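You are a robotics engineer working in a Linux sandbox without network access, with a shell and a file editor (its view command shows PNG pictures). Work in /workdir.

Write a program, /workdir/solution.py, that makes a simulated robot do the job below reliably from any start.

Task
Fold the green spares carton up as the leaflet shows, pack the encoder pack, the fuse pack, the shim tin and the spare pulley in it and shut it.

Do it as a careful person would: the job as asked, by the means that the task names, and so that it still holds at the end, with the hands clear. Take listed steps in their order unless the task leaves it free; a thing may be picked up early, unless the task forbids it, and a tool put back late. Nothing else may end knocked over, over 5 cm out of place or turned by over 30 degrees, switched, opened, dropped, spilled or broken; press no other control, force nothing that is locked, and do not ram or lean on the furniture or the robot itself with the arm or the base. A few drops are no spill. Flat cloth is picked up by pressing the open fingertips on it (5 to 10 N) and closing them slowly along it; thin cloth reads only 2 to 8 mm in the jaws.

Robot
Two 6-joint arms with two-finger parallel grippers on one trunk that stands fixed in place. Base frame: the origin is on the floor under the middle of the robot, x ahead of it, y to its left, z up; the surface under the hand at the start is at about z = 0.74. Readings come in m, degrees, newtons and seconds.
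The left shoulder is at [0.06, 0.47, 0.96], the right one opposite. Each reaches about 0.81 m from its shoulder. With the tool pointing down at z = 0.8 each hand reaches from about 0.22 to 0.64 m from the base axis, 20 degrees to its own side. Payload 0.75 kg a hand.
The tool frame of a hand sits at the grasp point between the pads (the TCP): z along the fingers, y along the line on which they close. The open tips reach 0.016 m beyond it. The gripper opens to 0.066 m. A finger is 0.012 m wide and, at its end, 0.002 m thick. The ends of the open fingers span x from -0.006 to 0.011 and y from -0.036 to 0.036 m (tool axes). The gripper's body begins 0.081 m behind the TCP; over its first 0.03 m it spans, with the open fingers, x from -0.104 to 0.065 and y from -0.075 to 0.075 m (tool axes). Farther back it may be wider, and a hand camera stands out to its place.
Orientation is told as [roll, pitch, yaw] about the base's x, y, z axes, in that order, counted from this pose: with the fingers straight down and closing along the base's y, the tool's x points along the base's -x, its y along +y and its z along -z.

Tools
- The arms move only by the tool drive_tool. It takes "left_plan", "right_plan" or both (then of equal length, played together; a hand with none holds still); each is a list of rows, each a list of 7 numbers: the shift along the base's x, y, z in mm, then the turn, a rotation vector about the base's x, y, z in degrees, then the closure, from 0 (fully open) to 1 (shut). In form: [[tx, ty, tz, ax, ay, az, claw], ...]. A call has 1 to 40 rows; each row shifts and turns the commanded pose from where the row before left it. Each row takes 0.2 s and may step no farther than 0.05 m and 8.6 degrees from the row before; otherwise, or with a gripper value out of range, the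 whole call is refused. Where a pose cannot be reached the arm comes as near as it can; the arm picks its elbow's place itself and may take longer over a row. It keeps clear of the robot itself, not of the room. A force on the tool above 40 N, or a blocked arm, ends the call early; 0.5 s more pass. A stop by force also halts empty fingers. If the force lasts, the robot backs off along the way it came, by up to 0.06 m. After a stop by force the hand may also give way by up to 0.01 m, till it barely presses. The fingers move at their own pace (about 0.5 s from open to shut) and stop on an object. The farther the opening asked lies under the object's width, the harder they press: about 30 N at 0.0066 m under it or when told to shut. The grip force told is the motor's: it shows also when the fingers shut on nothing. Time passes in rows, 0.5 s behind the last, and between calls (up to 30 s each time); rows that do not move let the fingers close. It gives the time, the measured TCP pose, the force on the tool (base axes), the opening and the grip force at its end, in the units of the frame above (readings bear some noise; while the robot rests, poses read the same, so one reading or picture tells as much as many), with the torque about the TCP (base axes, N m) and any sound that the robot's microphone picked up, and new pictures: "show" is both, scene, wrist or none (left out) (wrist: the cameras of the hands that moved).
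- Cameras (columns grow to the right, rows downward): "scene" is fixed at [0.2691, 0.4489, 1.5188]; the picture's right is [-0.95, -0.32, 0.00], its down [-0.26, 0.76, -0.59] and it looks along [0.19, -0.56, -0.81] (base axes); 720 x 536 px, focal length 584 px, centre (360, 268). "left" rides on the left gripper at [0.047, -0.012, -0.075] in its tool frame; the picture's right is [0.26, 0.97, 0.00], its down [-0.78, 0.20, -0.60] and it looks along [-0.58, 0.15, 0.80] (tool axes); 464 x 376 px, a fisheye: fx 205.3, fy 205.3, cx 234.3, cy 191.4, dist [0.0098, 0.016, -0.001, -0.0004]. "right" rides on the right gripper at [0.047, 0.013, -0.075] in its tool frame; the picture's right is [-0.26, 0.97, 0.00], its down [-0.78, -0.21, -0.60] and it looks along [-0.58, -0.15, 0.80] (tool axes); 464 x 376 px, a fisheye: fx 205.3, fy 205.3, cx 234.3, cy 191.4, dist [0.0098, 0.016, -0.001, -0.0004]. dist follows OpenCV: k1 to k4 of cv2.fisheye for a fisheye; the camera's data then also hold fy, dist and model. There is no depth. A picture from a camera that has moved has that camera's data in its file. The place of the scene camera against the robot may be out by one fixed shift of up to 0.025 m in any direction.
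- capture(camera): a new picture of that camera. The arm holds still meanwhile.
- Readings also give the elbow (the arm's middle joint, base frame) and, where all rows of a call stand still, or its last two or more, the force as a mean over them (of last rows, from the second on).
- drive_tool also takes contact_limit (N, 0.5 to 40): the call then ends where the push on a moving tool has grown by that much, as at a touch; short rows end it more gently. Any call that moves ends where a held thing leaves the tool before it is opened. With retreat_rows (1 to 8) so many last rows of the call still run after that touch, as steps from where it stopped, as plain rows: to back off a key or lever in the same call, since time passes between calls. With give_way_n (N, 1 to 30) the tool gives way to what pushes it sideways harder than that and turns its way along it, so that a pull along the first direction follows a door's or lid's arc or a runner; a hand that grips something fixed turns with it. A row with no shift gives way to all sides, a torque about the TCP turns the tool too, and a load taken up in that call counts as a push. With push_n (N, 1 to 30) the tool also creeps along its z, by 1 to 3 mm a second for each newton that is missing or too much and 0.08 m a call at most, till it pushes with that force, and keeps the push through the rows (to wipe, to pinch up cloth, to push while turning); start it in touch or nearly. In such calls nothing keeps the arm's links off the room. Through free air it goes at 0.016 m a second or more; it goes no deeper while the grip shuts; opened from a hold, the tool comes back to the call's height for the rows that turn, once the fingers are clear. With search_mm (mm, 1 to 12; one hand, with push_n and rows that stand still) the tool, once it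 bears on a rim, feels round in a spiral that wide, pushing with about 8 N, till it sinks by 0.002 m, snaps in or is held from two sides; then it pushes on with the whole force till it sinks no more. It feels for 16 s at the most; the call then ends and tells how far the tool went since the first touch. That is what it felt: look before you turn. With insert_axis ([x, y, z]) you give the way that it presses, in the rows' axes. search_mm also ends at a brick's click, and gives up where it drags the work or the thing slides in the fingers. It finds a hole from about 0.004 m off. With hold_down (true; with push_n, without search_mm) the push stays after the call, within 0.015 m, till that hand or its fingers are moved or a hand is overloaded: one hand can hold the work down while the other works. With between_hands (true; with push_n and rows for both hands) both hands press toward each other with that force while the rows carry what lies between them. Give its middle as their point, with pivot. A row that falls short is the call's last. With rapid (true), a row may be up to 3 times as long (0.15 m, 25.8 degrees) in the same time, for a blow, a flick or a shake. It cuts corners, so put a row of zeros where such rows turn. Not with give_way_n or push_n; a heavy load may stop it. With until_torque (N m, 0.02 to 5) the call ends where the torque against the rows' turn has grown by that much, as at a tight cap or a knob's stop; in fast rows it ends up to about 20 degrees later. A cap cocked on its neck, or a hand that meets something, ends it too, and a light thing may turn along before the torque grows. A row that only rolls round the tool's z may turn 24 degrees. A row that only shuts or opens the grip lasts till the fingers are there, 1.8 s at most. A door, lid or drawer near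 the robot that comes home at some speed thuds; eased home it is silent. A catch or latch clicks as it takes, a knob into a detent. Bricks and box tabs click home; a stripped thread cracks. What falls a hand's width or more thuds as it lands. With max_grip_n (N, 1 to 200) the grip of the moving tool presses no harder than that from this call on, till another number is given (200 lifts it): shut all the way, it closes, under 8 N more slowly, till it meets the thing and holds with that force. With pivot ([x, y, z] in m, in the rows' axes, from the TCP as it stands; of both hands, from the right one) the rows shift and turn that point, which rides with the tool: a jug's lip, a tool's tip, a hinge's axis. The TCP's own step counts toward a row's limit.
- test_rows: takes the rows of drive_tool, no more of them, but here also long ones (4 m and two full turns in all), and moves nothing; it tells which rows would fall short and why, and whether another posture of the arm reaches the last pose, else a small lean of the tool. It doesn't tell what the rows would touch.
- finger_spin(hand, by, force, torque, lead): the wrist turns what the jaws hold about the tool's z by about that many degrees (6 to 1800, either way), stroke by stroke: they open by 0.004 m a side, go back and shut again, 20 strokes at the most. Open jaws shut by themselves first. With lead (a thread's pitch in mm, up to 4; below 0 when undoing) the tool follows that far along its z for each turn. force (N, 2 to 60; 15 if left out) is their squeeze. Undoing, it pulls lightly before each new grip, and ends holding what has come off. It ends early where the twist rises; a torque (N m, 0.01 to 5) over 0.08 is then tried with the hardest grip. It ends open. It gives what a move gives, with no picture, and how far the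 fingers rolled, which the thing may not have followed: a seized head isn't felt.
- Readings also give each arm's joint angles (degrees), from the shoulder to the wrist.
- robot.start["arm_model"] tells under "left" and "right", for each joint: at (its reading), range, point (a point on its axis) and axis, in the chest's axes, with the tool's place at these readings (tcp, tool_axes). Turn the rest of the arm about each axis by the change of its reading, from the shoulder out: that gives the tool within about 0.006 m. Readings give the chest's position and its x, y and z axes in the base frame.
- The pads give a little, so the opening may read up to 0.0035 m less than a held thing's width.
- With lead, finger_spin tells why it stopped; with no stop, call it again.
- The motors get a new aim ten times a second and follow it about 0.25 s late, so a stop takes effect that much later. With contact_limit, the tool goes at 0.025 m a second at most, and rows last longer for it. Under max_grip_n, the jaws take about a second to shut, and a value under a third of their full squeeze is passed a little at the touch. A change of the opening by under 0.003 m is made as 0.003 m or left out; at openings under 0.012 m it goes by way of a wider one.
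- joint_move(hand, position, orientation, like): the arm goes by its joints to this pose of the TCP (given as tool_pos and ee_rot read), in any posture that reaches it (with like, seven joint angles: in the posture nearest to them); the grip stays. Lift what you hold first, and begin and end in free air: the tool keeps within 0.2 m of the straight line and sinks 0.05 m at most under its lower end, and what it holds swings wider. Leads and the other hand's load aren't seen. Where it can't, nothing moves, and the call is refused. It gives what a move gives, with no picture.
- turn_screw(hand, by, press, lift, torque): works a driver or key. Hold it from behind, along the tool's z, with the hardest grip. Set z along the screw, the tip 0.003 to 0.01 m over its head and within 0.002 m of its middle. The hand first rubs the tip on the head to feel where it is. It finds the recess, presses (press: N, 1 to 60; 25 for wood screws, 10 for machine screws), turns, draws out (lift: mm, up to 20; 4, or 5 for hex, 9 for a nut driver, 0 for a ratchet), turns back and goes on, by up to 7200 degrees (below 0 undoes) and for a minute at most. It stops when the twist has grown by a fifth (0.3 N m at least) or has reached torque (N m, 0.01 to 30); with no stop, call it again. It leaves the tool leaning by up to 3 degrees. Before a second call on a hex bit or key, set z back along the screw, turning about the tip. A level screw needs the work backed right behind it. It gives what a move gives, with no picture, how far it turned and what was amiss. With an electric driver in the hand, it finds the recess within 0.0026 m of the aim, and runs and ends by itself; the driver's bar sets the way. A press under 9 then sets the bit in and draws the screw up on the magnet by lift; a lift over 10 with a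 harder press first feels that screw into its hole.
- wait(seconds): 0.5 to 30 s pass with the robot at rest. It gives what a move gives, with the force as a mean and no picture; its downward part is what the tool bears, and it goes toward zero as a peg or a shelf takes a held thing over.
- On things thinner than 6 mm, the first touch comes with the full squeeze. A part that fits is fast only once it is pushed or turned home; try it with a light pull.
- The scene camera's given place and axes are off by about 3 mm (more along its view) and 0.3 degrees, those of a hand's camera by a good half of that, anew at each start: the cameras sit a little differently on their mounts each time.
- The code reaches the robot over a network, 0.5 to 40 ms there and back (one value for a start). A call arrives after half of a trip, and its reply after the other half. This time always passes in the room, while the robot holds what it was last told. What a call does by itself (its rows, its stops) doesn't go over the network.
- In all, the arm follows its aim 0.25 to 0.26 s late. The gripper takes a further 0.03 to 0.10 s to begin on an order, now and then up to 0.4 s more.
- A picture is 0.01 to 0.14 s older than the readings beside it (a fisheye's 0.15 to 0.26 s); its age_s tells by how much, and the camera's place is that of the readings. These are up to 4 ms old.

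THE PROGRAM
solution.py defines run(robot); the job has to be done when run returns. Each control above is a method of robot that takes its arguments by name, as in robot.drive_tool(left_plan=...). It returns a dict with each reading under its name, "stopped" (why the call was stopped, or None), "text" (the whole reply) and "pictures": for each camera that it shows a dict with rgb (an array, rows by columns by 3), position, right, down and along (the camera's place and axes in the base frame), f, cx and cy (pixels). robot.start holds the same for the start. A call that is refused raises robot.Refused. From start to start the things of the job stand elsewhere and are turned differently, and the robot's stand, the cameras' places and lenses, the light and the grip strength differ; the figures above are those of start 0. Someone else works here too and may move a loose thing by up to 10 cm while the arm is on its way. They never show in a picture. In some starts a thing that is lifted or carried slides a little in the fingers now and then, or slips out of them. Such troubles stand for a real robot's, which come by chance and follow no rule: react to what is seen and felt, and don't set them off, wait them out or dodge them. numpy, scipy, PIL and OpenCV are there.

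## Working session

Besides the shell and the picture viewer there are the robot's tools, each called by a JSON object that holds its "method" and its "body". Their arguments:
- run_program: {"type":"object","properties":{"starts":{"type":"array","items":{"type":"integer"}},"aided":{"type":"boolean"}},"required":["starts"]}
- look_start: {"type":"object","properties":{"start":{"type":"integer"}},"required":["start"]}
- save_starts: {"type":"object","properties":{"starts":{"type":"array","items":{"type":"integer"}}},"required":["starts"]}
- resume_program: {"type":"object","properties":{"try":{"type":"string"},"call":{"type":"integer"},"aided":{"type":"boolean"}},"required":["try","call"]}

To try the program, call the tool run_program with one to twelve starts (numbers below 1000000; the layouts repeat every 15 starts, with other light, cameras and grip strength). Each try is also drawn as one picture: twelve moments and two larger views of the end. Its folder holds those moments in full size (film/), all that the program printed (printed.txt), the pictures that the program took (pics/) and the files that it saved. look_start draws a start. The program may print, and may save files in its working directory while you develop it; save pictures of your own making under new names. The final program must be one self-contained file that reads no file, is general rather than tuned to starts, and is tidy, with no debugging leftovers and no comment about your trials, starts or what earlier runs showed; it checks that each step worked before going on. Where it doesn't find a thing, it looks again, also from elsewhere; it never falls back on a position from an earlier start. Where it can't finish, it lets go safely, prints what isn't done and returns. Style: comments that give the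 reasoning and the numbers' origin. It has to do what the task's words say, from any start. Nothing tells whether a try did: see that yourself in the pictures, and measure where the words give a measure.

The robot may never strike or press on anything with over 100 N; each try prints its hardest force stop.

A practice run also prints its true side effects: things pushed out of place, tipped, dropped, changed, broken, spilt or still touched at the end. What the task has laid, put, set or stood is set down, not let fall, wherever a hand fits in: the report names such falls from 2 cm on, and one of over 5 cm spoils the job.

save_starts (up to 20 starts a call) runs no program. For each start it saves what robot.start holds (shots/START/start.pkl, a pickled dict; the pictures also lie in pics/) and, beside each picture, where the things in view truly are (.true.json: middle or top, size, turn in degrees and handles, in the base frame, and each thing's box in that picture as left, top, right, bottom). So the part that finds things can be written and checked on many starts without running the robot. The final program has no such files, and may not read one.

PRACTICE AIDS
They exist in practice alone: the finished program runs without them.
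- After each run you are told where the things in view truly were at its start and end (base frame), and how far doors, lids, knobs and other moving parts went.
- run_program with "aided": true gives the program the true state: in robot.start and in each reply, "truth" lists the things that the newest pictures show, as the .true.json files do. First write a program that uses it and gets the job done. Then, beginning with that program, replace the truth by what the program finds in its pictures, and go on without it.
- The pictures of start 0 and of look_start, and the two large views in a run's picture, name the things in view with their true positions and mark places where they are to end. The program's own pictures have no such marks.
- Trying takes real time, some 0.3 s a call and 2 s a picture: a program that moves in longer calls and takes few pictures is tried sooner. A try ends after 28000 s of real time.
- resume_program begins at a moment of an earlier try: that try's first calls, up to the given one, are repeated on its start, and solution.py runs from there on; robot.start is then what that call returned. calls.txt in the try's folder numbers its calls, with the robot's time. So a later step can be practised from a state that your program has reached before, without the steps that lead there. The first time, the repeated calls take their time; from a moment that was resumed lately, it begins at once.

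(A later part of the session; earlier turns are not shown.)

```bash
cd /workdir; cat src/b_vision.py src/c_items.py
```

```text
# ---------------------------------------------------------------- seeing the carton

def project(cam, points):
    """Pixels of base-frame points in a wrist camera (OpenCV's fisheye model)."""
    x, y, z = np.moveaxis((points - cam['at']) @ cam['axes'], -1, 0)
    r = np.hypot(x, y) + 1e-9
    t = np.arctan2(r, z)
    t2, k = np.minimum(t * t, 3), cam['dist']
    s = t * (1 + t2 * (k[0] + t2 * (k[1] + t2 * (k[2] + t2 * k[3])))) / r
    return np.stack([x * s * cam['f'] + cam['cx'], y * s * cam['fy'] + cam['cy']], -1)


def sample(image, pixels):
    """An image's values at any array of pixels; 0 outside it."""
    flat = pixels.reshape(-1, 2).astype('f4')
    grid = np.resize(flat, (len(flat) // 1000 + 1, 1000, 2))
    out = cv2.remap(image, grid, None, cv2.INTER_LINEAR)
    return out.reshape(-1, *image.shape[2:])[:len(flat)].reshape(*pixels.shape[:-1], *image.shape[2:])


def square(size):
    return np.ones((size, size), 'u1')


class View:
    """A wrist picture. `fix` is the shift and turn (about the TCP) from where the hand is
    read to where it truly is; `trust` is how far off that may be."""

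    def __init__(self, picture, tcp, mount=0, fix=(0,) * 6, trust=(5, 5, 5, 3, 3, 3)):
        self.picture, self.tcp, self.mount = picture, tcp, mount
        self.guess, self.fix, self.trust = V(*fix), V(*fix), V(*trust)
        self.rgb = cv2.GaussianBlur(picture['rgb'].astype('f4'), (0, 0), 0.8)
        r, g, b = cv2.split(self.rgb)
        self.bright = r + g + b
        # The table has more red than green and the card more green than red, in any light.
        self.contrast = g - r
        green = self.contrast / (self.bright + 30)
        level = np.median(green[green > 0.06]) if (green > 0.06).sum() > 200 else 0.15
        self.green = green / np.float32(level)
        # The arms are dark and colourless; what they cover tells nothing.
        self.warm = (r - b) / (self.bright + 30)
        shade = self.bright / np.percentile(self.bright, 80)
        self.dark = ((self.green < 0.35) & (shade < np.where(self.warm < 0.13, 0.55, 0.3))).astype('u1')
        covered = cv2.dilate(cv2.morphologyEx(self.dark, cv2.MORPH_OPEN, square(5)), square(7))
        self.free = np.pad(1 - covered[3:-3, 3:-3], 3).astype('f4')

    def hide(self, corners):
        """Leaves out what lies behind a convex thing."""
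        cv2.fillConvexPoly(self.free, cv2.convexHull(project(self.camera(), corners).astype('i4')), 0)

    def camera(self):
        p, R = self.picture, turn(self.fix[3:])
        at = self.tcp + self.fix[:3] + R @ (p['position'] * 1000 + self.mount - self.tcp)
        return dict(p, at=at, axes=R @ np.c_[p['right'], p['down'], p['along']])


def cast(R, t, eye, points):
    """How far along each ray from the eye to a point (1 = at it) the first panel lies."""
    nearest = np.full(len(points), np.inf)
    for i in range(len(NAMES)):
        e, d = R[i].T @ (eye - t[i]), (points - eye) @ R[i]
        for face in (0, CARD):
            s = (face - e[2]) / (d[:, 2] + 1e-9)
            hit = (s > 0) & (s < nearest) & (panel_at(e[:2] + s[:, None] * d[:, :2]) == i)
            nearest[hit] = s[hit]
    return nearest


Edges = namedtuple('Edges', 'flat panel pixel normal weight')


def visible_edges(carton, view, panels=range(len(NAMES))):
    """The edge points that should show in a view as green against something else."""
    (R, t), cam = carton.panels(), view.camera()
    folded = [i for i in panels if carton.angles.get(NAMES[i], 90) > 30]  # with 0, for cut edges
    eye, k = cam['at'], np.isin(EDGE_PANEL, panels) & np.isin(EDGE_CREASE, folded)
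    if carton.angles['inner wall'] > 30:  # the slots are filled
        k &= (EDGE_PANEL > 0) | (EDGE_CREASE > 0) | (abs(EDGE_AT[:, 1]) > 80) | (EDGE_AT[:, 0] > 0)
    i = EDGE_PANEL[k]
    upper = (np.sum(R[:, :, 2] * (eye - t), 1) > CARD / 2)[i]  # the face turned to the eye
    flat = np.c_[EDGE_AT[k], CARD * upper]
    P = np.einsum('nij,nj->ni', R[i], flat) + t[i]
    out = np.einsum('nij,nj->ni', R[i], EDGE_OUT[k])
    face = R[i][:, :, 2] * np.where(upper, 1, -1)[:, None]
    along, pixel = np.cross(out, face), project(cam, P)
    tangent = project(cam, P + along) - pixel
    length = norm(tangent) + 1e-9
    normal = tangent[:, ::-1] * [1, -1] / length[:, None]
    breadth = np.sum((pixel - project(cam, P - out)) * normal, 1)
    normal *= np.sign(breadth)[:, None]
    cut_shows = np.sum((project(cam, P - CARD * face) - pixel) * normal, 1) > 1  # it is brown
    cut_shows &= EDGE_CREASE[k] == 0
    distance = norm(P - eye)
    scale = distance / cam['f']
    past = np.cross(along, P - eye)
    past *= (np.sign(np.sum(past * out, 1)) / norm(past) * (1.5 * scale + 0.5))[:, None]
    ok = (((1 - cast(R, t, eye, P - 1.2 * out)) * distance < 2) & (abs(breadth) * scale > 0.12)
          & (np.isinf(cast(R, t, eye, P + past)) | cut_shows) & (sample(view.free, pixel) > 0.99))
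    return Edges(flat[ok], i[ok], pixel[ok], normal[ok], np.minimum(1.5 * length[ok], 1))


def profile(view, edges, reach):
    """Across each edge point, every half pixel: how surely (0 to 1) and how sharply the
    green ends there, and the offsets."""
    offsets = np.arange(-reach - 2, reach + 2.01, 0.5)
    line = edges.pixel[:, None] + edges.normal[:, None] * offsets[:, None]
    green, contrast = sample(view.green, line), sample(view.contrast, line)
    drop = green[:, :-8] - green[:, 8:]
    ok = (green[:, :-8] > 0.5) & (sample(view.free, line)[:, 4:-4] > 0.99)
    sharp = (contrast[:, 2:-6] - contrast[:, 6:-2]) * ok * (drop > 0.3)
    return np.clip(1.5 * drop, 0, 1) * ok, sharp, offsets[4:-4]


def support(carton, view):
    """Weight of the edge points that should show, and of those that do."""
    edges = visible_edges(carton, view)
    return edges.weight.sum(), edges.weight @ profile(view, edges, 2)[0].max(1)


def peaks(values, offsets):
    """Place of each row's highest value, between the samples, and that value."""
    k = values.argmax(1).clip(1, len(offsets) - 2)
    a, b, c = (values[np.arange(len(k)), k + j] for j in (-1, 0, 1))
    inside = values.argmax(1) == k
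    step = np.clip(0.5 * (a - c) / np.minimum(a - 2 * b + c, -1e-3), -0.5, 0.5)
    return offsets[k] + step * (offsets[1] - offsets[0]), b * inside


def solve(misses, x, guess, trust, weight, reach):
    """Robust least squares on misses(x), in pixels, with a prior on x."""
    r = misses(x)
    J = np.stack([(r - misses(x + 0.01 * d)) / 0.01 for d in np.eye(len(x))], 1)
    for power in (1, 1, 2, 2):
        w = weight / (1 + (r / (0.3 * reach)) ** 2) ** power / (2 * max(1, reach / 4) ** 2)
        H = J.T @ (J * w[:, None]) + np.diag(trust ** -2.)
        x = x + np.linalg.solve(H, J.T @ (w * r) - (x - guess) / trust ** 2)
        r = misses(x)
    return x


def fit(carton, view, guess, pose_trust, angle_trust, reaches, leave_out=()):
    """Moves the carton's pose, the given creases and the view's fix till the edges match."""
    names = list(angle_trust)
    panels = [i for i in range(len(NAMES)) if i not in leave_out]
    x = np.r_[carton.pose, view.fix, [carton.angles[n] for n in names]]
    x0 = np.r_[guess.pose, view.guess, [guess.angles[n] for n in names]]
    trust = np.r_[pose_trust, view.trust, list(angle_trust.values())]
    for reach in reaches:
        edges = visible_edges(carton, view, panels)
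        _, sharp, offsets = profile(view, edges, reach)
        shift, height = peaks(sharp * np.exp(-0.5 * (offsets / (reach + 1)) ** 2 * (reach > 4)), offsets)
        found = edges.pixel + edges.normal * shift[:, None]

        def misses(x):
            carton.pose, view.fix = x[:3], x[3:9]
            carton.angles.update(zip(names, x[9:]))
            R, t = carton.panels()
            P = np.einsum('nij,nj->ni', R[edges.panel], edges.flat) + t[edges.panel]
            return np.sum((found - project(view.camera(), P)) * edges.normal, 1)

        x = solve(misses, x, x0, trust, edges.weight * (height > 4), reach)


def draw(carton, view):
    """Where the model has green in a view: on the panels, but not on their brown cut edges."""
    (R, t), cam = carton.panels(), view.camera()
    image = np.zeros(view.green.shape, 'u1')

    def pixels(points):
        return np.round(project(cam, points) * 8).astype('i4')

    for i, outline in enumerate(OUTLINES):
        for face in (0, CARD):
            cv2.fillPoly(image, [pixels((outline + face * UP) @ R[i].T + t[i])], 1, shift=3)
    middle = np.einsum('nij,nj->ni', R[EDGE_PANEL], np.c_[EDGE_AT, 0 * EDGE_PANEL + CARD / 2]) + t[EDGE_PANEL]
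    out, face = np.einsum('nij,nj->ni', R[EDGE_PANEL], EDGE_OUT), R[EDGE_PANEL, :, 2]
    shows = ((np.sum(out * (cam['at'] - middle), 1) > 0.3 * norm(cam['at'] - middle))
             & (cast(R, t, cam['at'], middle + out) > 1) & (EDGE_CREASE == 0))
    corners = [middle + 1.5 * a * np.cross(out, face) + 1.2 * b * face for a, b in ((1, 1), (1, -1), (-1, -1), (-1, 1))]
    for patch in pixels(np.stack(corners, 1)[shows]):
        cv2.fillConvexPoly(image, patch, 0, shift=3)
    return image


def scan(carton, view, name, low, high):
    """Sets a crease to the angle between low and high that the picture bears out best. It
    leaves the expected angle only for more than a pixel of evidence to the degree."""
    trial, seen = carton.copy(), (2 * view.green.clip(0, 1) - 1) * view.free

    def score(angle):
        trial.angles[name] = angle
        return np.sum(draw(trial, view) * seen) - abs(angle - carton.angles[name])

    rough = max(np.arange(low, high + 0.1, 2.5), key=score)
    carton.angles[name] = max(rough + V(-1, 0, 1), key=score)


def search(carton, views, spans):
    """Coarse search for the carton within spans (x, y, yaw) of its pose: seen from where
    the cameras are, its panels have to be green and a band of table round it must not be."""
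    folded = placed(carton.angles)
    grid = np.mgrid[-176:260:14, -147:148:14].reshape(2, -1).T.astype(float)
    on = np.array([folded[NAMES[i]][0] @ V(*p, CARD) + folded[NAMES[i]][1]
                   for p, i in zip(grid, panel_at(grid)) if i >= 0])
    gap = norm(grid[:, None] - on[:, :2]).min(1)
    off = np.c_[grid, 0 * gap][(gap > 12) & (gap < 32)]
    points, sign = np.r_[on, off], np.r_[np.ones(len(on)), -np.ones(len(off))]
    images = [(cv2.GaussianBlur((2 * v.green.clip(0, 1) - 1) * v.free, (0, 0), 2), v.camera())
              for v in views]
    for steps in ((12, 12, 6), (3, 3, 2)):
        xs, ys, yaws = (c + np.arange(-s, s + 1, d) for c, s, d in zip(carton.pose, spans, steps))
        places = np.stack(np.meshgrid(xs, ys, [TABLE]), -1).reshape(-1, 1, 3)
        scores = np.array([sum(sample(image, project(cam, places + points @ rz(yaw).T)) @ sign
                               for image, cam in images) for yaw in yaws])
        i, j = np.unravel_index(scores.argmax(), scores.shape)
        carton.pose, spans = V(*places[j, 0, :2], yaws[i]), steps


def locate(carton, view, pose_trust, unsure=()):
    """The carton as a view shows it, starting from what is known, or None if the picture does
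    not bear it out. `unsure` gives the range of each crease that may have changed."""
    found, guess = carton.copy(), carton.copy()
    view.fix = view.guess.copy()
    skipped = [i for name in unsure for i in family(name)]
    bent = {n: 2.5 for n in CREASES if abs(found.angles[n]) > 1 and NAMES.index(n) not in skipped}
    fit(found, view, guess, pose_trust, bent, (20, 14, 9, 6, 4, 3, 2), skipped)
    if unsure:
        for name in unsure:
            scan(found, view, name, *unsure[name])
            guess.angles[name] = found.angles[name]
        bent = {n: 2.5 for n in CREASES if abs(found.angles[n]) > 1}
        fit(found, view, guess, pose_trust, bent, (5, 3, 2))
    expected, seen = support(found, view)
    view.match = seen / (expected + 15)
    return found if view.match > 0.5 else None


# The fingers' outline near the tips, measured in wrist pictures: for each straight edge its
# start (y from the jaw), its direction, a way out of the finger and the stretch used.
FINGER_LINES = [
    ((-1.44, 0, 16), (-0.305, 0.07, -1), (-1, 0, 0), range(3, 36, 2)),
    ((8.21, 2, 16), (0.206, 0.412, -1), (1, 1, 0), range(3, 36, 2)),
    ((0, 0, 15.35), (1, 0, 0), (0, 0, 1), range(7)),
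]


def finger_edges(width):
    rows = [np.array([V(*start) + V(0, width / 2, 0) + s * V(*along), along, out]) * [1, side, 1]
            for side in (1, -1) for start, along, out, stretch in FINGER_LINES for s in stretch]
    return np.moveaxis(rows, 1, 0)


def mount_error(view, R, width):
    """How far (tool axes) a wrist camera sits from its given place, by its own fingertips."""
    cam = view.camera()
    at, along, out = (a @ R.T for a in finger_edges(width))
    at, x = at + view.tcp, np.zeros(3)
    for reach in (10, 6, 3, 2):
        pixel = project(cam, at - R @ x)
        normal = (project(cam, at - R @ x + along) - pixel)[:, ::-1] * [1, -1]
        normal *= (np.sign(np.sum((project(cam, at - R @ x + out) - pixel) * normal, 1)) / norm(normal))[:, None]
        offsets = np.arange(-reach - 1, reach + 1.01, 0.5)
        bright = sample(view.bright, pixel[:, None] + normal[:, None] * offsets[:, None])
        shift, height = peaks(bright[:, 4:] - bright[:, :-4], offsets[2:-2])
        found = pixel + normal * shift[:, None]
        x = solve(lambda x: np.sum((found - project(cam, at - R @ x)) * normal, 1),
                  x, np.zeros(3), np.full(3, 2.), height > 25, reach)
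    return x


# ---------------------------------------------------------------- seeing the spares

# Length, width and height, measured in the pictures; what is as long as wide is round.
ITEMS = {'encoder pack': (54, 38, 18), 'fuse pack': (50, 34, 18),
         'shim tin': (40, 40, 18), 'spare pulley': (39, 39, 17)}

# The part of the table that the arms work on, as a map with a cell every CELL mm.
CELL = 1.5
MAP = np.moveaxis(np.mgrid[200:710:CELL, -460:460:CELL], 0, -1)


def cell(xy):
    k = np.round((np.asarray(xy)[..., :2] - MAP[0, 0]) / CELL).astype(int).clip(0, np.array(MAP.shape[:2]) - 1)
    return k[..., 0], k[..., 1]


def disc(diameter):
    return cv2.getStructuringElement(cv2.MORPH_ELLIPSE, (int(diameter / CELL) | 1,) * 2)


def colours(view):
    """Masks of each item's colour, of what is 'flat' (table or card) and of what is 'seen' (not
    behind an arm). Colours are taken against the table's, which takes out the camera's cast."""
    r, g, b = cv2.split(view.rgb)
    red, yellow = (r - g) / (view.bright + 15), (g - b) / (view.bright + 15)
    wood = (red > 0.02) & (red < 0.13) & (yellow > 0.04) & (yellow < 0.18)
    wood &= view.bright > 0.5 * np.percentile(view.bright, 80)
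    if wood.sum() < 500:
        raise Trouble('the table is not in view')
    red, yellow = red - np.median(red[wood]), yellow - np.median(yellow[wood])
    light = view.bright / np.median(view.bright[wood])
    card = (red < -0.12) & (yellow > -0.11) & (view.green > 0.5)
    dark = (light < 0.5) & (abs(red + 0.04) < 0.06) & (yellow > -0.16) & (yellow < -0.02) | (light < 0.15)
    _, parts, sizes, _ = cv2.connectedComponentsWithStats(cv2.morphologyEx(dark.astype('u1'), cv2.MORPH_OPEN, square(3)))
    arms = (parts > 0) & (sizes[parts, cv2.CC_STAT_AREA] > 12000)  # they join the dark rim
    seen = cv2.dilate(arms.astype('u1'), square(5)) == 0
    return {'encoder pack': (yellow < -0.16) & (red < -0.08),
            'fuse pack': (yellow > 0.09) & (abs(red) < 0.07),
            'shim tin': seen & (light > 0.45) & (yellow < -0.04) & (yellow > -0.15) & (red < -0.02) & ~card,
            'spare pulley': seen & dark & (view.green < 0.25),
            'flat': card | (abs(red) < 0.04) & (abs(yellow) < 0.05) & ~dark,
            'seen': seen}


def from_above(view, mask, z):
    """A mask laid on the map, as if all that it shows lay at height z over the table."""
    pixels = project(view.camera(), np.dstack([MAP, np.full(MAP.shape[:2], TABLE + z)]))
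    return (sample(mask.astype('f4'), pixels) > 0.5).astype('u1')


def match_outline(outline, size, eye, top):
    """Place and yaw of the block or drum whose outline, thrown from the eye on the plane of its
    top, is most like a convex outline; and how far they still differ (mm)."""
    length, width, height = size
    angles = np.arange(0, 360, 10)
    ways = np.c_[cosd(angles), sind(angles)]
    reach = (outline @ ways.T).max(0)
    shrink = (eye[2] - top) / (eye[2] - top + height)  # the foot is farther from the eye
    A, fits = np.c_[ways, np.ones(len(ways))], []
    for yaw in np.arange(0, 180, 2) if length > width else [0]:
        half = ((length * abs(cosd(angles - yaw)) + width * abs(sind(angles - yaw))) / 2
                if length > width else width / 2)
        x = np.r_[outline.mean(0), 0]
        for _ in range(3):
            rim = ways @ x[:2] + half
            miss = reach - x[2] - np.maximum(rim, shrink * rim + (1 - shrink) * ways @ eye[:2])
            x = x + np.linalg.lstsq(A, miss, rcond=None)[0]
        fits.append((np.hypot(miss.std(), x[2] / 2), x[0], x[1], yaw))
    misfit, *pose = min(fits)
    return V(*pose), misfit


def find_item(view, masks, name, near=None, within=np.inf, floor=0):
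    """x, y and yaw of an item, or None. Of the patches of its colour the best shaped counts."""
    size = ITEMS[name]
    patch = from_above(view, masks[name], floor + size[2])
    patch = cv2.morphologyEx(patch, cv2.MORPH_OPEN, square(2))
    patch = cv2.morphologyEx(patch, cv2.MORPH_CLOSE, disc(16 if name == 'shim tin' else 7))  # over the print
    best = (3., None)
    for contour in cv2.findContours(patch, cv2.RETR_EXTERNAL, cv2.CHAIN_APPROX_SIMPLE)[0]:
        hull = cv2.convexHull(contour)
        area = cv2.contourArea(hull)
        if 0.5 < area * CELL ** 2 / (size[0] * size[1]) < 2.2 and cv2.contourArea(contour) > 0.75 * area:
            pose, misfit = match_outline(MAP[hull[:, 0, 1], hull[:, 0, 0]], size, view.camera()['at'],
                                         TABLE + floor + size[2])
            if misfit < best[0] and (near is None or norm(pose[:2] - near[:2]) < within):
                best = misfit, pose
    view.misfit = best[0]
    return best[1]


def footprint(pose, size, grow=0):
    """Points round an item's foot."""
    length, width, _ = size
    a = np.arange(0, 360, 30)
    rim = np.c_[cosd(a), sind(a)]
    rim = (np.sign(rim) if length > width else rim) * (V(length, width) / 2 + grow)
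    return pose[:2] + rim @ rz(pose[2])[:2, :2].T


def paint(image, outline):
    rows, columns = cell(outline)
    cv2.fillPoly(image, [np.c_[columns, rows].astype('i4')], 1)


def room_round(taken):
    """Each cell's distance from the nearest one that is taken."""
    return cv2.distanceTransform((taken == 0).astype('u1'), cv2.DIST_L2, 5) * CELL


class Table:
    """Where the items lie and what else stands on the table."""

    def __init__(self):
        self.items, self.packed = {}, {}
        self.seen, self.flat = np.zeros((2, *MAP.shape[:2]), 'u1')

    def take_in(self, view, side):
        """Adds a view from above by the hand on that side. Returns the items it shows."""
        masks, shown = colours(view), []
        flat = masks['flat'].astype('u1')
        for name, size in ITEMS.items():
            pose = None if name in self.packed else find_item(view, masks, name)
            if pose is None:
                continue
            corners = [(*p, TABLE + z) for p in footprint(pose, size, 5) for z in (0, size[2])]
            cv2.fillConvexPoly(flat, cv2.convexHull(project(view.camera(), np.array(corners)).astype('i4')), 1)
            moved = name not in self.items or norm(pose[:2] - self.items[name][:2]) > 30
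            if moved or side * pose[1] > 0:  # a hand judges best what it will pick up
                self.items[name] = pose
            shown.append(name)
        self.seen |= from_above(view, masks['seen'], 0)
        self.flat |= from_above(view, flat & masks['seen'], 0)  # parallax hides a different strip each time
        return shown

    def standing(self):
        """What stands about, without the thin rim of the card."""
        return cv2.morphologyEx(self.seen & (1 - self.flat), cv2.MORPH_OPEN, disc(9))

    def taken(self, but):
        taken = self.standing()
        for name, pose in self.items.items():
            if name != but:
                paint(taken, footprint(pose, ITEMS[name]))
        return taken

    def edge(self):
        """x of the table's near edge."""
        middle = abs(MAP[0, :, 1]) < 330
        floor = self.standing()[:80, middle].sum(1) > 0.5 * self.seen[:80, middle].sum(1)
        return MAP[np.flatnonzero(np.r_[True, floor])[-1], 0, 0]

    def station(self, pose, near, far, right, left):
        """The pose nearest to the given one that has so much free table on each side."""
        x, xs, ys = max(pose[0], self.edge() + near), MAP[:, 0, 0], MAP[0, :, 1]
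        lane = self.standing()[(xs > x - near + 20) & (xs < x + far)].sum(0)
        y = min(pose[1] + np.arange(-60, 61, 5),
                key=lambda y: lane[(ys > y - right) & (ys < y + left)].sum() + 5 * abs(y - pose[1]))
        return V(x, y, pose[2])
```

```bash
cd /workdir; cat src/z_debug.py; cat dev/m.sh dev/o.sh dev/s.sh dev/ed.py; cat /tmp/t.py; cat dev/fake.py
```

```text
# ================================================================ DEV ONLY
import pickle, glob, time, traceback
from scipy.spatial import cKDTree
np.set_printoptions(precision=1, suppress=True, linewidth=250)
NEAR = 8
OUT, PICS, TRUTH, NEW, CALLS = [], [], {}, set(), [0]
def log(*a): OUT.append(' '.join(str(x) for x in a))
def fmt(a): return '(' + ','.join(f'{x:.0f}' for x in a) + ')'
def fm1(a): return '(' + ','.join(f'{x:.1f}' for x in a) + ')'
def short(n): return ''.join(w[0] for w in n.split())
TN = {'ls':'left side','rs':'right side','lfe':'left front ear','rfe':'right front ear','lbe':'left back ear','rbe':'right back ear','fw':'front wall','wt':'wall top','iw':'inner wall','bw':'back wall','l':'lid','llw':'left wing','rlw':'right wing','lf':'tuck'}
def true_carton():
    t = TRUTH.get('c')
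    if not t: return None
    c = Carton((t['centre'][0]*1000, t['centre'][1]*1000, t['yaw']+90))
    for n, v in TRUTH.items():
        if n.startswith('c ') and 'moves' in v: c.angles[TN.get(short(n[2:]), 'tuck')] = v['now']
    return c
class Spy:
    def __init__(s, r): s.r = r; s.start = r.start; s.Refused = r.Refused; s.last = r.start; s.take(r.start)
    def take(s, r):
        if 'left_tool_pos' in r: s.last = r
        if r.get('pictures'): NEW.clear()
        for t in r.get('truth') or []:
            n = t['name'].replace('green spares carton', 'c'); TRUTH[n] = t; NEW.add(n)
        return r
    def __getattr__(s, n):
        def call(**k):
            CALLS[0] += 1; return s.take(getattr(s.r, n)(**k))
        return call
def box(x, y, z, d=8): return np.stack(np.meshgrid(*[np.linspace(a, b, int((b-a)/d)+2) for a, b in (x, y, z)]), -1).reshape(-1, 3)
BODY = np.vstack([box((-15,25),(-75,75),(-105,-78),12), box((-105,-60),(-22,22),(-140,-90),14), box((-60,-15),(-15,15),(-135,-105),14), box((35,66),(-28,28),(-105,-72),12), box((-30,35),(-36,36),(-215,-105),18)])
def hand_points(w):
    return np.vstack([[(x, g*(w/2+y), 16-d) for d in np.arange(0,80,6) for x in np.linspace(-1.5-.305*d, 8.2+.206*d, 3) for y in (.07*d, 2+min(.412*d,30)) for g in (1,-1)], BODY])
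_y, _x = np.nonzero(LABELS[::8, ::8] >= 0); CI = LABELS[::8, ::8][_y, _x]; CP = np.c_[_x*4.-180, _y*4.-150, np.full(len(_x), 1.5)]
def caller():
    st = [f for f in traceback.extract_stack()[:-1] if f.name not in ('move','glide','_move','_glide','caller','servo','_view','view','look','_look','steer','approach','check_fold','transfer','_servo')]
    return f'{st[-1].name}:{st[-1].lineno}'
_m, _v = Bot.move, Bot.view
def _move(s, near=(), far=(), step=25, swing=6, rest=0, **o):
    P = {a: a.path(w, step, swing) for a, w in ((s.near, near), (s.far, far)) if w}; worst = {}; n = max(map(len, P.values()))
    if s.carton: Rc, tc = s.carton.panels(); tree = cKDTree(np.einsum('nij,nj->ni', Rc[CI], CP) + tc[CI])
    for k in sorted(set(list(range(0, n, 2)) + [n-1])):
        W = []
        for a in s.arms:
            if a in P: pt = P[a][min(k, len(P[a])-1)]; (p, R), w = a.as_read(*pt[:2]), pt[2]
            else: (p, R), w = a.pose, a.width
            G = hand_points(w); X = p + a.fix[:3] + G @ (turn(a.fix[3:]) @ R).T; W.append(X); b = G[:, 2] < -66
            if a in P:
                d = {'table': X[b, 2].min()-748, 'platform': np.maximum(X[:, 0]-175, X[:, 2]-832).min()}
                if s.carton: d['carton'] = tree.query(X[b], distance_upper_bound=15)[0].min()
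                for m, x in d.items(): worst[a.name[0]+'-'+m] = min(worst.get(a.name[0]+'-'+m, 99), x)
        worst['hands'] = min(worst.get('hands', 99), cKDTree(W[0]).query(W[1], distance_upper_bound=20)[0].min()-5)
    bad = {m: round(x) for m, x in worst.items() if x < NEAR}; text = ''
    try: text = _m(s, near, far, step, swing, rest, **o); return text
    except Stopped as e: text = 'STOP ' + str(e); raise
    finally:
        r = s.robot.last; t = f"[{r['t']:.0f}] {caller()}"
        for a in P: t += f" {a.name[0].upper()}{fmt(a.at)} e{fm1(a.at-a.as_true(*a.goal)[0])} f{fmt(a.force)} F{fmt(a.frame.axes.T@np.array(r[a.name+'_force']))} w{a.opening:.0f}/{r[a.name+'_gripper_force']:.0f}"
        ex = [l.replace('approached as far as the arm can','')[:170] for l in text.split('\n') if l and not l.startswith(('t:','left_','right_','chest','left joints allow','right joints allow','stops so'))]
        log(t, *ex, f'!!NEAR {bad}' if bad else '')
def _view(s, arm):
    v = _v(s, arm)
    PICS.append(dict(tag=caller(), cam=arm.name, pic=v.picture, tcp=v.tcp, R=arm.pose[1], mount=v.mount, guess=v.guess, width=arm.opening, carton=s.carton and (s.carton.pose.copy(), dict(s.carton.angles)), truth=[TRUTH[n] for n in NEW if n in TRUTH], view=v))
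    return v
Bot.move, Bot.view = _move, _view
def state(tag, est=None):
    c = true_carton()
    if c is None or 'c' not in NEW: log('   >>', tag, est and fmt(est.pose), est and ' '.join(f'{short(n)}={a:.0f}' for n, a in est.angles.items() if abs(a) > 1)); return
    log('   >>', tag, 'true', fmt(c.pose), 'est', est and fm1(est.pose-c.pose), f"tilt {TRUTH['c']['tilt']}" if TRUTH['c']['tilt'] else '',
        ' '.join(f'{k}={c.angles[n]:.0f}' + (f'~{est.angles[n]:.0f}' if est and abs(est.angles[n]-c.angles[n]) > 3.5 else '') for k, n in TN.items() if (abs(c.angles[n]) > 2.5 and not (c.angles['inner wall'] > 80 and abs(c.angles[n] - 90) < 3 and k in 'ls rs lfe rfe fw wt iw'.split())) or (est and abs(est.angles[n] - c.angles[n]) > 3.5)))
def snap(bot, cam='near', tag=''):
    name = {'near': bot.near.name, 'far': bot.far.name}.get(cam, cam); r = bot.robot.capture(camera=name)
    PICS.append(dict(tag=tag or caller(), cam=name, pic=r['pictures'][name], truth=r.get('truth'))); state(f'#{len(PICS)-1} {tag}')
def mark(bot, name):
    bot.wait(0.5); st = {k: v for k, v in bot.__dict__.items() if k not in ('robot', 'arms', 'near', 'far')}
    arms = [{k: v for k, v in a.__dict__.items() if k != 'frame'} for a in bot.arms]; c = st.pop('carton'); st['table'] = st['table'].__dict__
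    st['holder'] = bot.holder and {k: v for k, v in bot.holder.__dict__.items() if k != 'arm'}
    for d in arms: d['lag'] = d['lag'].__dict__
    pickle.dump((st, arms, c and (c.pose, c.angles), TRUTH, CALLS[0]), open(f'mark_{name}.pkl', 'wb')); log('MARK', name, 'call', CALLS[0], 't', bot.robot.last['t'])
def load(bot, run, name):
    st, arms, c, T, CALLS[0] = pickle.load(open(glob.glob(f'/workdir/runs/{run}' + '*' * (run[-1] != '/'))[0] + f'/mark_{name}.pkl', 'rb'))
    bot.table.__dict__.update(st.pop('table')); h = st.pop('holder')
    for a, d in zip(bot.arms, arms): a.lag.__dict__.update(d.pop('lag'))
    bot.__dict__.update(st); bot.carton = c and Carton(*c); TRUTH.update(T)
    for a, d in zip(bot.arms, arms): a.__dict__.update(d)
    bot.use(bot.side, bot.on_carton); bot.place = V(*bot.place[:2], 0)
    if h: bot.holder = Holder(bot.far, 1, 6); bot.holder.__dict__.update(h)
def run(robot):
    t0, c0 = time.time(), time.process_time(); bot = Bot(Spy(robot))
    try: main(bot)
    except Trouble as e: log('FAIL', e, traceback.extract_tb(e.__traceback__)[-1].lineno)
    except Exception: log('CRASH', traceback.format_exc())
    finally:
        log(f"END t={bot.robot.last['t']:.0f} calls={CALLS[0]} pics={len(PICS)} real={time.time()-t0:.0f} cpu={time.process_time()-c0:.0f} from {time.strftime('%H:%M:%S', time.gmtime(t0))}")
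        for p in PICS:
            v = p.pop('view', None); p['fix'] = v and v.fix
        pickle.dump(PICS, open('log.pkl', 'wb')); open('out.txt', 'w').write('\n'.join(OUT) + '\n')
_l = Bot.look
def _look(s, arm, moved=True, unsure=()):
    try: return _l(s, arm, moved, unsure)
    finally:
        v = PICS[-1]['view']; PICS[-1]['args'] = (moved, unsure); c = true_carton(); rel = ''
        if c is not None and 'c' in NEW:
            PICS[-1]['true'] = (c.pose.copy(), dict(c.angles))
        state(f"#{len(PICS)-1} {caller()} {arm.name[0]} m{getattr(v,'match',0):.2f} fix{fm1(v.fix)}", s.carton)
Bot.look = _look
def steps(bot, todo):
    for name, f in todo: f(); mark(bot, name)

SNAP = set()
_s = Bot.servo
def _servo(s, way, extra=(0, 0, 0), axes=(1, 1, 1), again=0, **o):
    who = caller().split(':')[0]
    if who not in SNAP: return _s(s, way, extra, axes, again, **o)
    for to in way + way[-1:] * again: extra = _s(s, [to], extra, axes, 0, **o); snap(s, 'near', fmt(extra))
    return extra
Bot.servo = _servo
def resume(bot, todo):
    t = bot.robot.start['t']
    if t > 1:
        import re
        for f in sorted(glob.glob('/workdir/runs/*/out.txt'))[::-1]:
            m = [n for n, T in re.findall(r'MARK (\S+) call \d+ t (\S+)', open(f).read()) if abs(float(T) - t) < .06]
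            if m and norm(pickle.load(open(f[:-7] + f'mark_{m[0]}.pkl', 'rb'))[1][0]['pose'][0] - bot.arms[0].pose[0]) < 1: break
        else: raise Exception('no mark')
        load(bot, f.split('/')[-2] + '/', m[0]); log('FROM', f, m[0]); todo = todo[[n for n, _ in todo].index(m[0]) + 1:]
    steps(bot, todo)
_w = Bot.wait
def _wait(s, t):
    r = _w(s, t)
    if t > 6 and 'dwell' in SNAP: snap(s, 'near', 'dwell')
    return r
Bot.wait = _wait

def print(*a):
    e = sys.exc_info()[1]
    log('Again', *a, *([f'{f.name}:{f.lineno}' for f in traceback.extract_tb(e.__traceback__)[1:4]] if e else []))
import sys
KEYS = 'aside out side1 side2 ear1 ear2 front locked bear1 bear2 wing1 wing2 tuck back penc pfus pshi pspa crease shut'.split()
def job(bot, last='shut', skip=()):
    def one(key, step):
        if key in skip: return
        if not attempt(bot, step): raise Trouble('gave up: ' + step.what)
        if key == 'aside': log('place', bot.place, bot.table.edge(), {k[:3]: fmt(v) for k, v in bot.table.items.items()})
        if key == 'pspa': log('packed', {k[:3]: fmt(v) for k, v in bot.table.packed.items()})
    resume(bot, [(k, partial(one, k, s)) for k, s in zip(KEYS, STEPS)][:KEYS.index(last) + 1])
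    if last == 'shut': snap(bot, 'far', 'end'); bot.wait(30); snap(bot, 'far', 'end+30'); work_from(bot, 1)
#!/bin/bash
# dev build: src + debug + main given as text or file
cd /workdir; cat src/[a-y]_*.py src/z_debug.py > solution.py; if [ -f "dev/$1" ]; then cat dev/$1 >> solution.py; else echo -e "def main(bot):\n    $1" >> solution.py; fi; python3 -m py_compile solution.py
#!/bin/bash
# o.sh RUNGLOB [regex] [from-regex]
cd /workdir; for d in $(ls -d runs/$1* | grep -E "^runs/${1%\$}$( [[ $1 =~ start[0-9]+$ ]] && echo \$)"); do echo "== $d"; sed -n "/${3:-.}/,\$p" $d/out.txt | grep -E "${2:-.}" | sed 's/ f(0,0,0)//g; s/-0\b\([,)]\)/0\1/g' | cut -c1-${W:-260}; done
#!/bin/bash
# short state log: s.sh RUN [from] [extra regex]
cd /workdir; W=230 dev/o.sh $1 ">>|MARK|FAIL|CRASH|STOP|END|packed|heard|Again${3:+|$3}" "$2" | sed -E 's/ fix\([^)]*\)//; s/(lbe|rbe)=9[0-3] //g; s/(fw|wt|iw)=(8[5-9]|9[0-4])(~[0-9]+)? //g; s/(llw|rlw)=10[23]( |$)//g; s/est None//; s/   >> //' | cut -c1-${W:-170}
def sub(f, a, b, n=1):
    f = '/workdir/' + {'A':'src/a_model.py','B':'src/b_vision.py','C':'src/c_items.py','D':'src/d_arm.py','E':'src/e_table.py','F':'src/f_front.py','G':'src/g_back.py','H':'src/h_shut.py','I':'src/i_run.py','Z':'src/z_debug.py'}.get(f, f)
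    s = open(f).read()
    assert s.count(a) == n, (f, a, s.count(a))
    open(f, 'w').write(s.replace(a, b))
import builtins
exec(open('/workdir/dev/fake.py').read()); print=builtins.print
def snap(*a): pass
def st(self,pose,n,f,r,l): return V(pose[0],pose[1]+SH*(r>200 or pose[1]<-100),pose[2])
Table.station=st
for x,y,SH in ((375,0,0),(411,30,35)):
  b=fake((x,y,0),{}); b.place=V(x,y,0); print('=====',x,y)
  for k,s in zip(KEYS,STEPS):
    if k in ('aside','out') or k[0]=='p': continue
    if k=='crease': b.table.packed={1:1}; carry(b,TO_PACK)
    try: work_from(b,s.side); s.do(b)
    except Trouble as e: print('FAIL',e)
    OUT[:]=[l for l in OUT if 'JOINT' in l or 'hands' in l or 'table' in l or 'platf' in l]
    if OUT: print('--',k); report()
# kinematic dry run: exec this, then b=fake(pose, angles); call steps; prints clearances and joint extremes
import glob,sys
exec(compile(''.join(open(f).read() for f in sorted(glob.glob('/workdir/src/[a-z]_*.py'))),'all','exec'))
class FR:
    start={'left_tool_pos':[.35,.15,.95],'right_tool_pos':[.35,-.15,.95],'left_ee_rot':[0,0,0],'right_ee_rot':[0,0,0],'left_width':.066,'right_width':.066}
    last=dict(t=0,left_force=[0,0,0],right_force=[0,0,0],left_gripper_force=0,right_gripper_force=0)
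Q=[]
_c=caller
def caller():
    st=[f for f in traceback.extract_stack()[:-1] if f.name not in ('_m','move','glide','_move','caller','servo','approach','check_fold','transfer','_servo')]
    return f'{st[-1].name}:{st[-1].lineno}'
def _m(s,near=(),far=(),step=25,swing=6,rest=0,**o):
    for a,w in ((s.near,near),(s.far,far)):
        if not w: continue
        for pt in a.path(w,step,swing):
            a.goal=a.pose=a.as_read(*pt[:2]); a.width=pt[2]; a.opening=max(pt[2],9); a.force=pt[3]; q=a.joints(a.goal); jump=abs(q-a.q).max(); a.q=q
            d=norm(a.goal[0]-200*a.goal[1][:,2]-a.shoulder); m=np.minimum(q-LOWEST,HIGHEST-q).min()
            if m<6 or d>590 or jump>25 or abs(q[4])<10: Q.append(f'   !!JOINT {caller()} {a.name} {fmt(q)} d{d:.0f} jump{jump:.0f}')
    if Q: log(Q[-1], len(Q)); Q.clear()
    return 'click'
Bot.look=lambda s,*a,**k:None; Bot.wait=lambda s,t:''; Arm.learn=lambda s:None
def mark(*a): pass
def fake(pose,angles,place=None,side=1):
    b=Bot(FR()); b.carton=Carton(pose); b.carton.angles.update(angles); b.place=place or (385,pose[1],295); b.use(side,True)
    for a in b.arms: a.hold_fix=a.fix
    return b
def report(all=False):
    seen=set()
    for l in OUT:
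        k=l.split()[1]+l.split()[2][:1]
        if k in seen and not all: continue
        if '!!' in l: seen.add(k)
        if all or '!!' in l: print(l.replace(' e(0.0,0.0,0.0)','').replace(' F(0,0,0)','').replace(' f(0,0,0)','')[:170])
    OUT.clear()
LOCKED={n:90 for n in ('left side','right side','left front ear','right front ear','front wall','wall top','inner wall')}
```

```bash
cd /workdir; ls runs | tail -8; W=200 dev/o.sh 064 "Again|FAIL|CRASH|END|packed|end\+30|MARK (front|locked|back|penc|pfus|pshi|pspa|crease)"
```

```text
062_start6
063_start12
064_start0
064_start1
064_start12
064_start13
064_start4
064_start6
== runs/064_start0
MARK front call 216 t 381.9
MARK locked call 267 t 452.3
MARK back call 445 t 780.8
MARK penc call 474 t 831.2
MARK pfus call 493 t 861.2
MARK pshi call 510 t 886.0
packed {'enc': '(-11,49,2)', 'fus': '(26,-51,0)', 'shi': '(33,1,1)', 'spa': '(-21,-11,-1)'}
MARK pspa call 527 t 912.8
MARK crease call 556 t 969.5
   >> #87 end+30 true (400,-14,88) est None  lbe=89 rbe=89 wt=85 iw=94 bw=87 l=92 llw=94 rlw=98 lf=87
END t=1058 calls=598 pics=88 real=946 cpu=28 from 18:20:17
== runs/064_start1
MARK front call 202 t 361.7
Again Trying to roll the inner wall in and lock it: the tabs have not clicked lock_front:1552 press_tabs_home:1545
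Again Trying to roll the inner wall in and lock it: the carton does not look as expected lock_front:1550 square_sides:1491 approach:954
Again Trying to roll the inner wall in and lock it: stopped in row 7 (left hand): the force on the tool passed its limit at 40 N (the readings are from after the stop); the commanded pose is now the m
Again Trying to roll the inner wall in and lock it: the left arm cannot reach lock_front:1551 roll_inner_wall:1502 hold:1241
FAIL gave up: roll the inner wall in and lock it 2114
END t=546 calls=325 pics=49 real=500 cpu=25 from 18:20:16
== runs/064_start12
MARK front call 220 t 380.1
MARK locked call 268 t 448.6
Again Trying to fold the right wing: the right wing stands at 44 degrees only fold_wing:1714 check_fold:1311
Again Trying to fold the right wing: the right wing stands at 71 degrees only fold_wing:1714 check_fold:1311
Again Trying to fold the right wing: the right wing stands at 69 degrees only fold_wing:1714 check_fold:1311
MARK back call 539 t 945.8
MARK penc call 568 t 997.7
MARK pfus call 587 t 1025.0
MARK pshi call 605 t 1050.9
Again Trying to pack the spare pulley: the spare pulley is not to be seen in the carton pack:1780 put_in:1805
Again Trying to pack the spare pulley: the spare pulley is not to be seen in the carton pack:1780 put_in:1805
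Again Trying to pack the spare pulley: the spare pulley is not where it was seen pack:1780 put_in:1789 pick_up:1120
packed {'enc': '(-16,46,0)', 'fus': '(24,-50,1)', 'shi': '(34,2,-1)', 'spa': '(-23,-8,-1)'}
MARK pspa call 689 t 1178.3
MARK crease call 717 t 1233.5
   >> #125 end+30 true (383,-26,89) est None  lbe=89 rbe=90 wt=84 iw=94 bw=87 l=93 llw=92 rlw=98 lf=87
END t=1324 calls=760 pics=126 real=1183 cpu=47 from 18:20:07
== runs/064_start13
MARK front call 193 t 355.0
MARK locked call 241 t 420.8
MARK back call 412 t 744.0
MARK penc call 440 t 792.0
MARK pfus call 457 t 816.7
MARK pshi call 474 t 842.4
packed {'enc': '(-7,50,180)', 'fus': '(27,-48,2)', 'shi': '(35,1,0)', 'spa': '(-18,-7,1)'}
MARK pspa call 491 t 868.4
MARK crease call 519 t 925.5
Again Trying to shut the lid: the lid has not stayed shut shut_lid:1887
Again Trying to shut the lid: stopped in row 1 (left hand): the force on the tool passed its limit at 40 N (the readings are from after the stop); the commanded pose is now the measured one shut_lid:1
Again Trying to shut the lid: the lid has not stayed shut shut_lid:1887
Again Trying to shut the lid: the lid has not stayed shut shut_lid:1887
FAIL gave up: shut the lid 2114
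END t=1160 calls=675 pics=109 real=1109 cpu=38 from 18:20:07
== runs/064_start4
MARK front call 224 t 390.9
MARK locked call 275 t 462.6
MARK back call 457 t 806.8
Again Trying to pack the encoder pack: the left arm cannot reach pack:1780 put_in:1791 lay_aside:1184
MARK penc call 515 t 909.3
MARK pfus call 532 t 933.0
Again Trying to pack the shim tin: the shim tin is not to be seen in the carton pack:1780 put_in:1805
MARK pshi call 556 t 969.4
packed {'enc': '(-10,50,179)', 'fus': '(27,-49,2)', 'shi': '(31,-5,0)', 'spa': '(-18,-9,1)'}
MARK pspa call 575 t 996.7
MARK crease call 604 t 1054.5
   >> #95 end+30 true (391,-24,88) est None  lbe=89 rbe=89 wt=84 iw=95 bw=87 l=93 llw=100 rlw=97 lf=86
END t=1144 calls=647 pics=96 real=1035 cpu=31 from 18:20:08
== runs/064_start6
MARK front call 191 t 345.9
MARK locked call 240 t 414.7
MARK back call 424 t 759.5
CRASH Traceback (most recent call last):
END t=785 calls=436 pics=61 real=723 cpu=22 from 18:20:07
```

```bash
cd /workdir; W=170 dev/o.sh 064_start12 "put_in|Again|pick_up.*>>|set_down" "MARK pshi" | head -50; cat dev/mont.py; cat dev/rl.py
```

```text
== runs/064_start12
[1066] put_in:1794 L(315,344,47) e(0.1,-0.1,1.8) F(-1,0,-8) w38/6 
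[1069] put_in:1797 L(1,163,62) e(-0.8,-1.6,-0.9) F(0,0,-7) w38/6 
[1071] put_in:1799 L(-21,-12,65) e(-4.7,-1.9,1.6) F(-5,12,1) w38/7 
   >> #89 put_in:1799 l m0.87 fix(-0.7,1.0,4.3,-0.5,1.2,-2.6) true (345,-7,1) est (3.3,4.5,1.2)  lbe=88 rbe=94 wt=85 iw=94~90 bw=46 llw=92 rlw=98 lf=71~66
[1073] set_down:1144 L(-14,-8,31) e(2.9,2.4,-1.0) F(1,-2,2) w38/6 
[1074] set_down:1144 L(-14,-7,29) e(2.6,3.0,-3.3) F(3,-8,-1) w38/6 
[1075] set_down:1144 L(-17,-8,29) e(-0.9,1.9,-2.6) F(1,-2,-5) w38/6 
[1077] set_down:1148 L(-17,-8,5) e(-0.4,1.7,-1.6) f(0,0,-2) F(-4,10,5) w38/6 
[1078] set_down:1151 L(-16,-11,5) e(0.7,-0.7,-1.9) F(-1,1,1) w44/0 
[1079] set_down:1153 L(-21,-9,26) e(-0.1,1.5,-3.3) F(5,-11,-5) w44/0 
[1081] put_in:1801 L(-14,0,78) e(-0.2,0.3,-1.6) F(4,-13,-3) w66/0 
   >> #90 put_in:1802 l m0.89 fix(1.1,1.2,4.0,-0.2,1.0,-2.4) true (345,-7,1) est (3.9,3.7,1.4)  lbe=88 rbe=94 fw=89~86 wt=85 iw=94~90 bw=46 llw=92 rlw=98 lf=71~66
Again Trying to pack the spare pulley: the spare pulley is not to be seen in the carton pack:1780 put_in:1805
[1102] put_in:1794 R(323,-11,43) e(-0.4,-2.4,-2.5) F(2,6,-4) w38/6 
[1105] put_in:1797 R(4,-166,64) e(3.0,-1.4,1.2) F(2,3,-6) w38/6 
[1107] put_in:1799 R(-22,-13,63) e(-5.6,-3.2,0.1) F(-5,-9,0) w38/6 
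   >> #94 put_in:1799 r m0.89 fix(2.9,-2.4,0.2,-2.2,0.2,1.4) true (344,-100,12) est (0.0,3.0,0.5)  lbe=88 rbe=94 wt=85 iw=94~90 bw=46 llw=92 rlw=98 lf=71~66
[1109] put_in:1799 R(-17,-12,61) e(-0.0,-1.5,-1.8) F(7,7,-3) w38/6 
   >> #95 put_in:1799 r m0.86 fix(3.6,-2.1,0.0,-2.0,0.8,1.3) true (344,-100,12) est (-2.2,3.4,0.2)  lbe=88 rbe=94 fw=89~85 wt=85 iw=94~90 bw=46 llw=92 rlw=98 lf=71~66
[1110] set_down:1144 R(-16,-10,32) e(0.2,-0.3,-0.1) F(2,1,4) w38/6 
[1112] set_down:1148 R(-17,-11,5) e(-0.8,-1.2,-2.0) f(0,0,-2) F(0,0,8) w38/6 
[1114] set_down:1151 R(-17,-12,5) e(-0.3,-1.7,-2.1) F(0,-1,4) w44/0 
[1115] set_down:1153 R(-20,-12,28) e(2.2,-0.7,-1.8) F(7,5,-5) w44/0 
[1116] put_in:1801 R(-15,-1,74) e(-1.6,-1.2,-5.6) F(-4,-4,-2) w66/0 
   >> #96 put_in:1802 r m0.90 fix(2.5,-2.2,0.4,-1.8,0.8,1.3) true (344,-100,12) est (-1.7,4.6,0.0)  lbe=88 rbe=94 fw=89~85 wt=85 iw=94~90 bw=46 llw=92 rlw=98 lf=71~65
Again Trying to pack the spare pulley: the spare pulley is not to be seen in the carton pack:1780 put_in:1805
Again Trying to pack the spare pulley: the spare pulley is not where it was seen pack:1780 put_in:1789 pick_up:1120
import sys,pickle,cv2,numpy as np,glob
# usage: mont.py run[_startN] idx,idx,...|all|cam [cols] [width] [gamma]
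def pics(pat):
    return pickle.load(open(sorted(glob.glob(f'/workdir/runs/{pat}' if '_' in pat else f'/workdir/runs/{pat}*'))[-1]+'/log.pkl','rb'))
if __name__=='__main__':
  cols=int(sys.argv[3]) if len(sys.argv)>3 else 3
  W=int(sys.argv[4]) if len(sys.argv)>4 else 464
  g=float(sys.argv[5]) if len(sys.argv)>5 else 0.7
  ims=[]
  for pat in sys.argv[1].split(','):
    L=pics(pat); a=sys.argv[2]
    idx=[i for i,e in enumerate(L) if a=='all' or e['cam']==a] if a[0].isalpha() else [int(x) for x in a.split(',')]
    for i in idx:
        e=L[i]; im=e['pic']['rgb']; im=(255*(im/255.)**g).astype('u1')
        if e['cam']=='scene' and e.get('truth'):
            c=[t for t in e['truth'] if t['name']=='green spares carton']
            if c:
                p=e['pic']; d=np.array(c[0]['centre'])+[0.03,0,0.03]-p['position']; z=d@p['along']
                x=d@p['right']/z*p['f']+p['cx']; y=d@p['down']/z*p['f']+p['cy']; h=0.2/z*p['f']
                im=cv2.warpAffine(im,np.array([[W/2/h,0,W/2-x*W/2/h],[0,W/2/h,W*.405-y*W/2/h]]),(W,int(W*.81)),flags=cv2.INTER_CUBIC)
        im=cv2.resize(im,(W,int(W*.81)),interpolation=cv2.INTER_CUBIC)
        cv2.putText(im,f"{i} {e['tag']}",(4,16),0,0.5,(255,0,0),2); ims.append(im)
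  while len(ims)%cols: ims.append(0*ims[0])
  cv2.imwrite('/tmp/m.png',np.vstack([np.hstack(ims[i:i+cols]) for i in range(0,len(ims),cols)])[:,:,::-1])
# re-run a logged look: rl.py RUN idx [unsure expr] [angles expr]  -> /tmp/m.png with the model drawn
import sys,pickle,glob,time
src=''.join(open(f).read() for f in sorted(glob.glob('/workdir/src/[a-c]_*.py'))); exec(src)
np.set_printoptions(precision=1,suppress=True,linewidth=200)
def relook(run,i,unsure=None,angles={}):
    p=pickle.load(open(glob.glob(f'/workdir/runs/{run}*')[0]+'/log.pkl','rb'))[i]
    v=View(p['pic'],p['tcp'],p['mount'],p['guess'],(4,4,3,2,2,1.5)); c=Carton(*p['carton']); c.angles.update(angles)
    moved,un=p.get('args',(True,())); un=un if unsure is None else unsure; t=time.time()
    f=locate(c,v,(6,6,3) if moved else (1,1,.5),un); tr=p.get('true')
    if f is None: sh=c.copy(); search(sh,[v],(108,108,30)); f=locate(sh,v,(20,20,6),un); print('searched')
    print(run,i,f'm{v.match:.2f} {time.time()-t:.1f}s',v.fix,f and f.pose-(tr[0] if tr else 0),f and {n:(round(f.angles[n]),tr and round(tr[1][n])) for n in un})
    im=p['pic']['rgb'].copy(); im=cv2.resize((255*(im/255)**.75).astype('u1'),None,fx=1.5,fy=1.5); d=cv2.resize(draw(f or c,v)*255,None,fx=1.5,fy=1.5)>127
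    for q in visible_edges(f or c,v).pixel: cv2.circle(im,(int(q[0]*1.5+.75),int(q[1]*1.5+.75)),2,(255,255,0),-1)
    im[cv2.morphologyEx(d.astype('u1'),cv2.MORPH_GRADIENT,np.ones((2,2),'u1'))>0]=(255,0,255); return im
def show(ims,cols=2):
    ims=ims+[0*ims[0]]*(-len(ims)%cols); cv2.imwrite('/tmp/m.png',np.vstack([np.hstack(ims[i:i+cols]) for i in range(0,len(ims),cols)])[...,::-1])
if __name__=='__main__':
    show([eval('relook('+a+')') for a in sys.argv[1:]])
```

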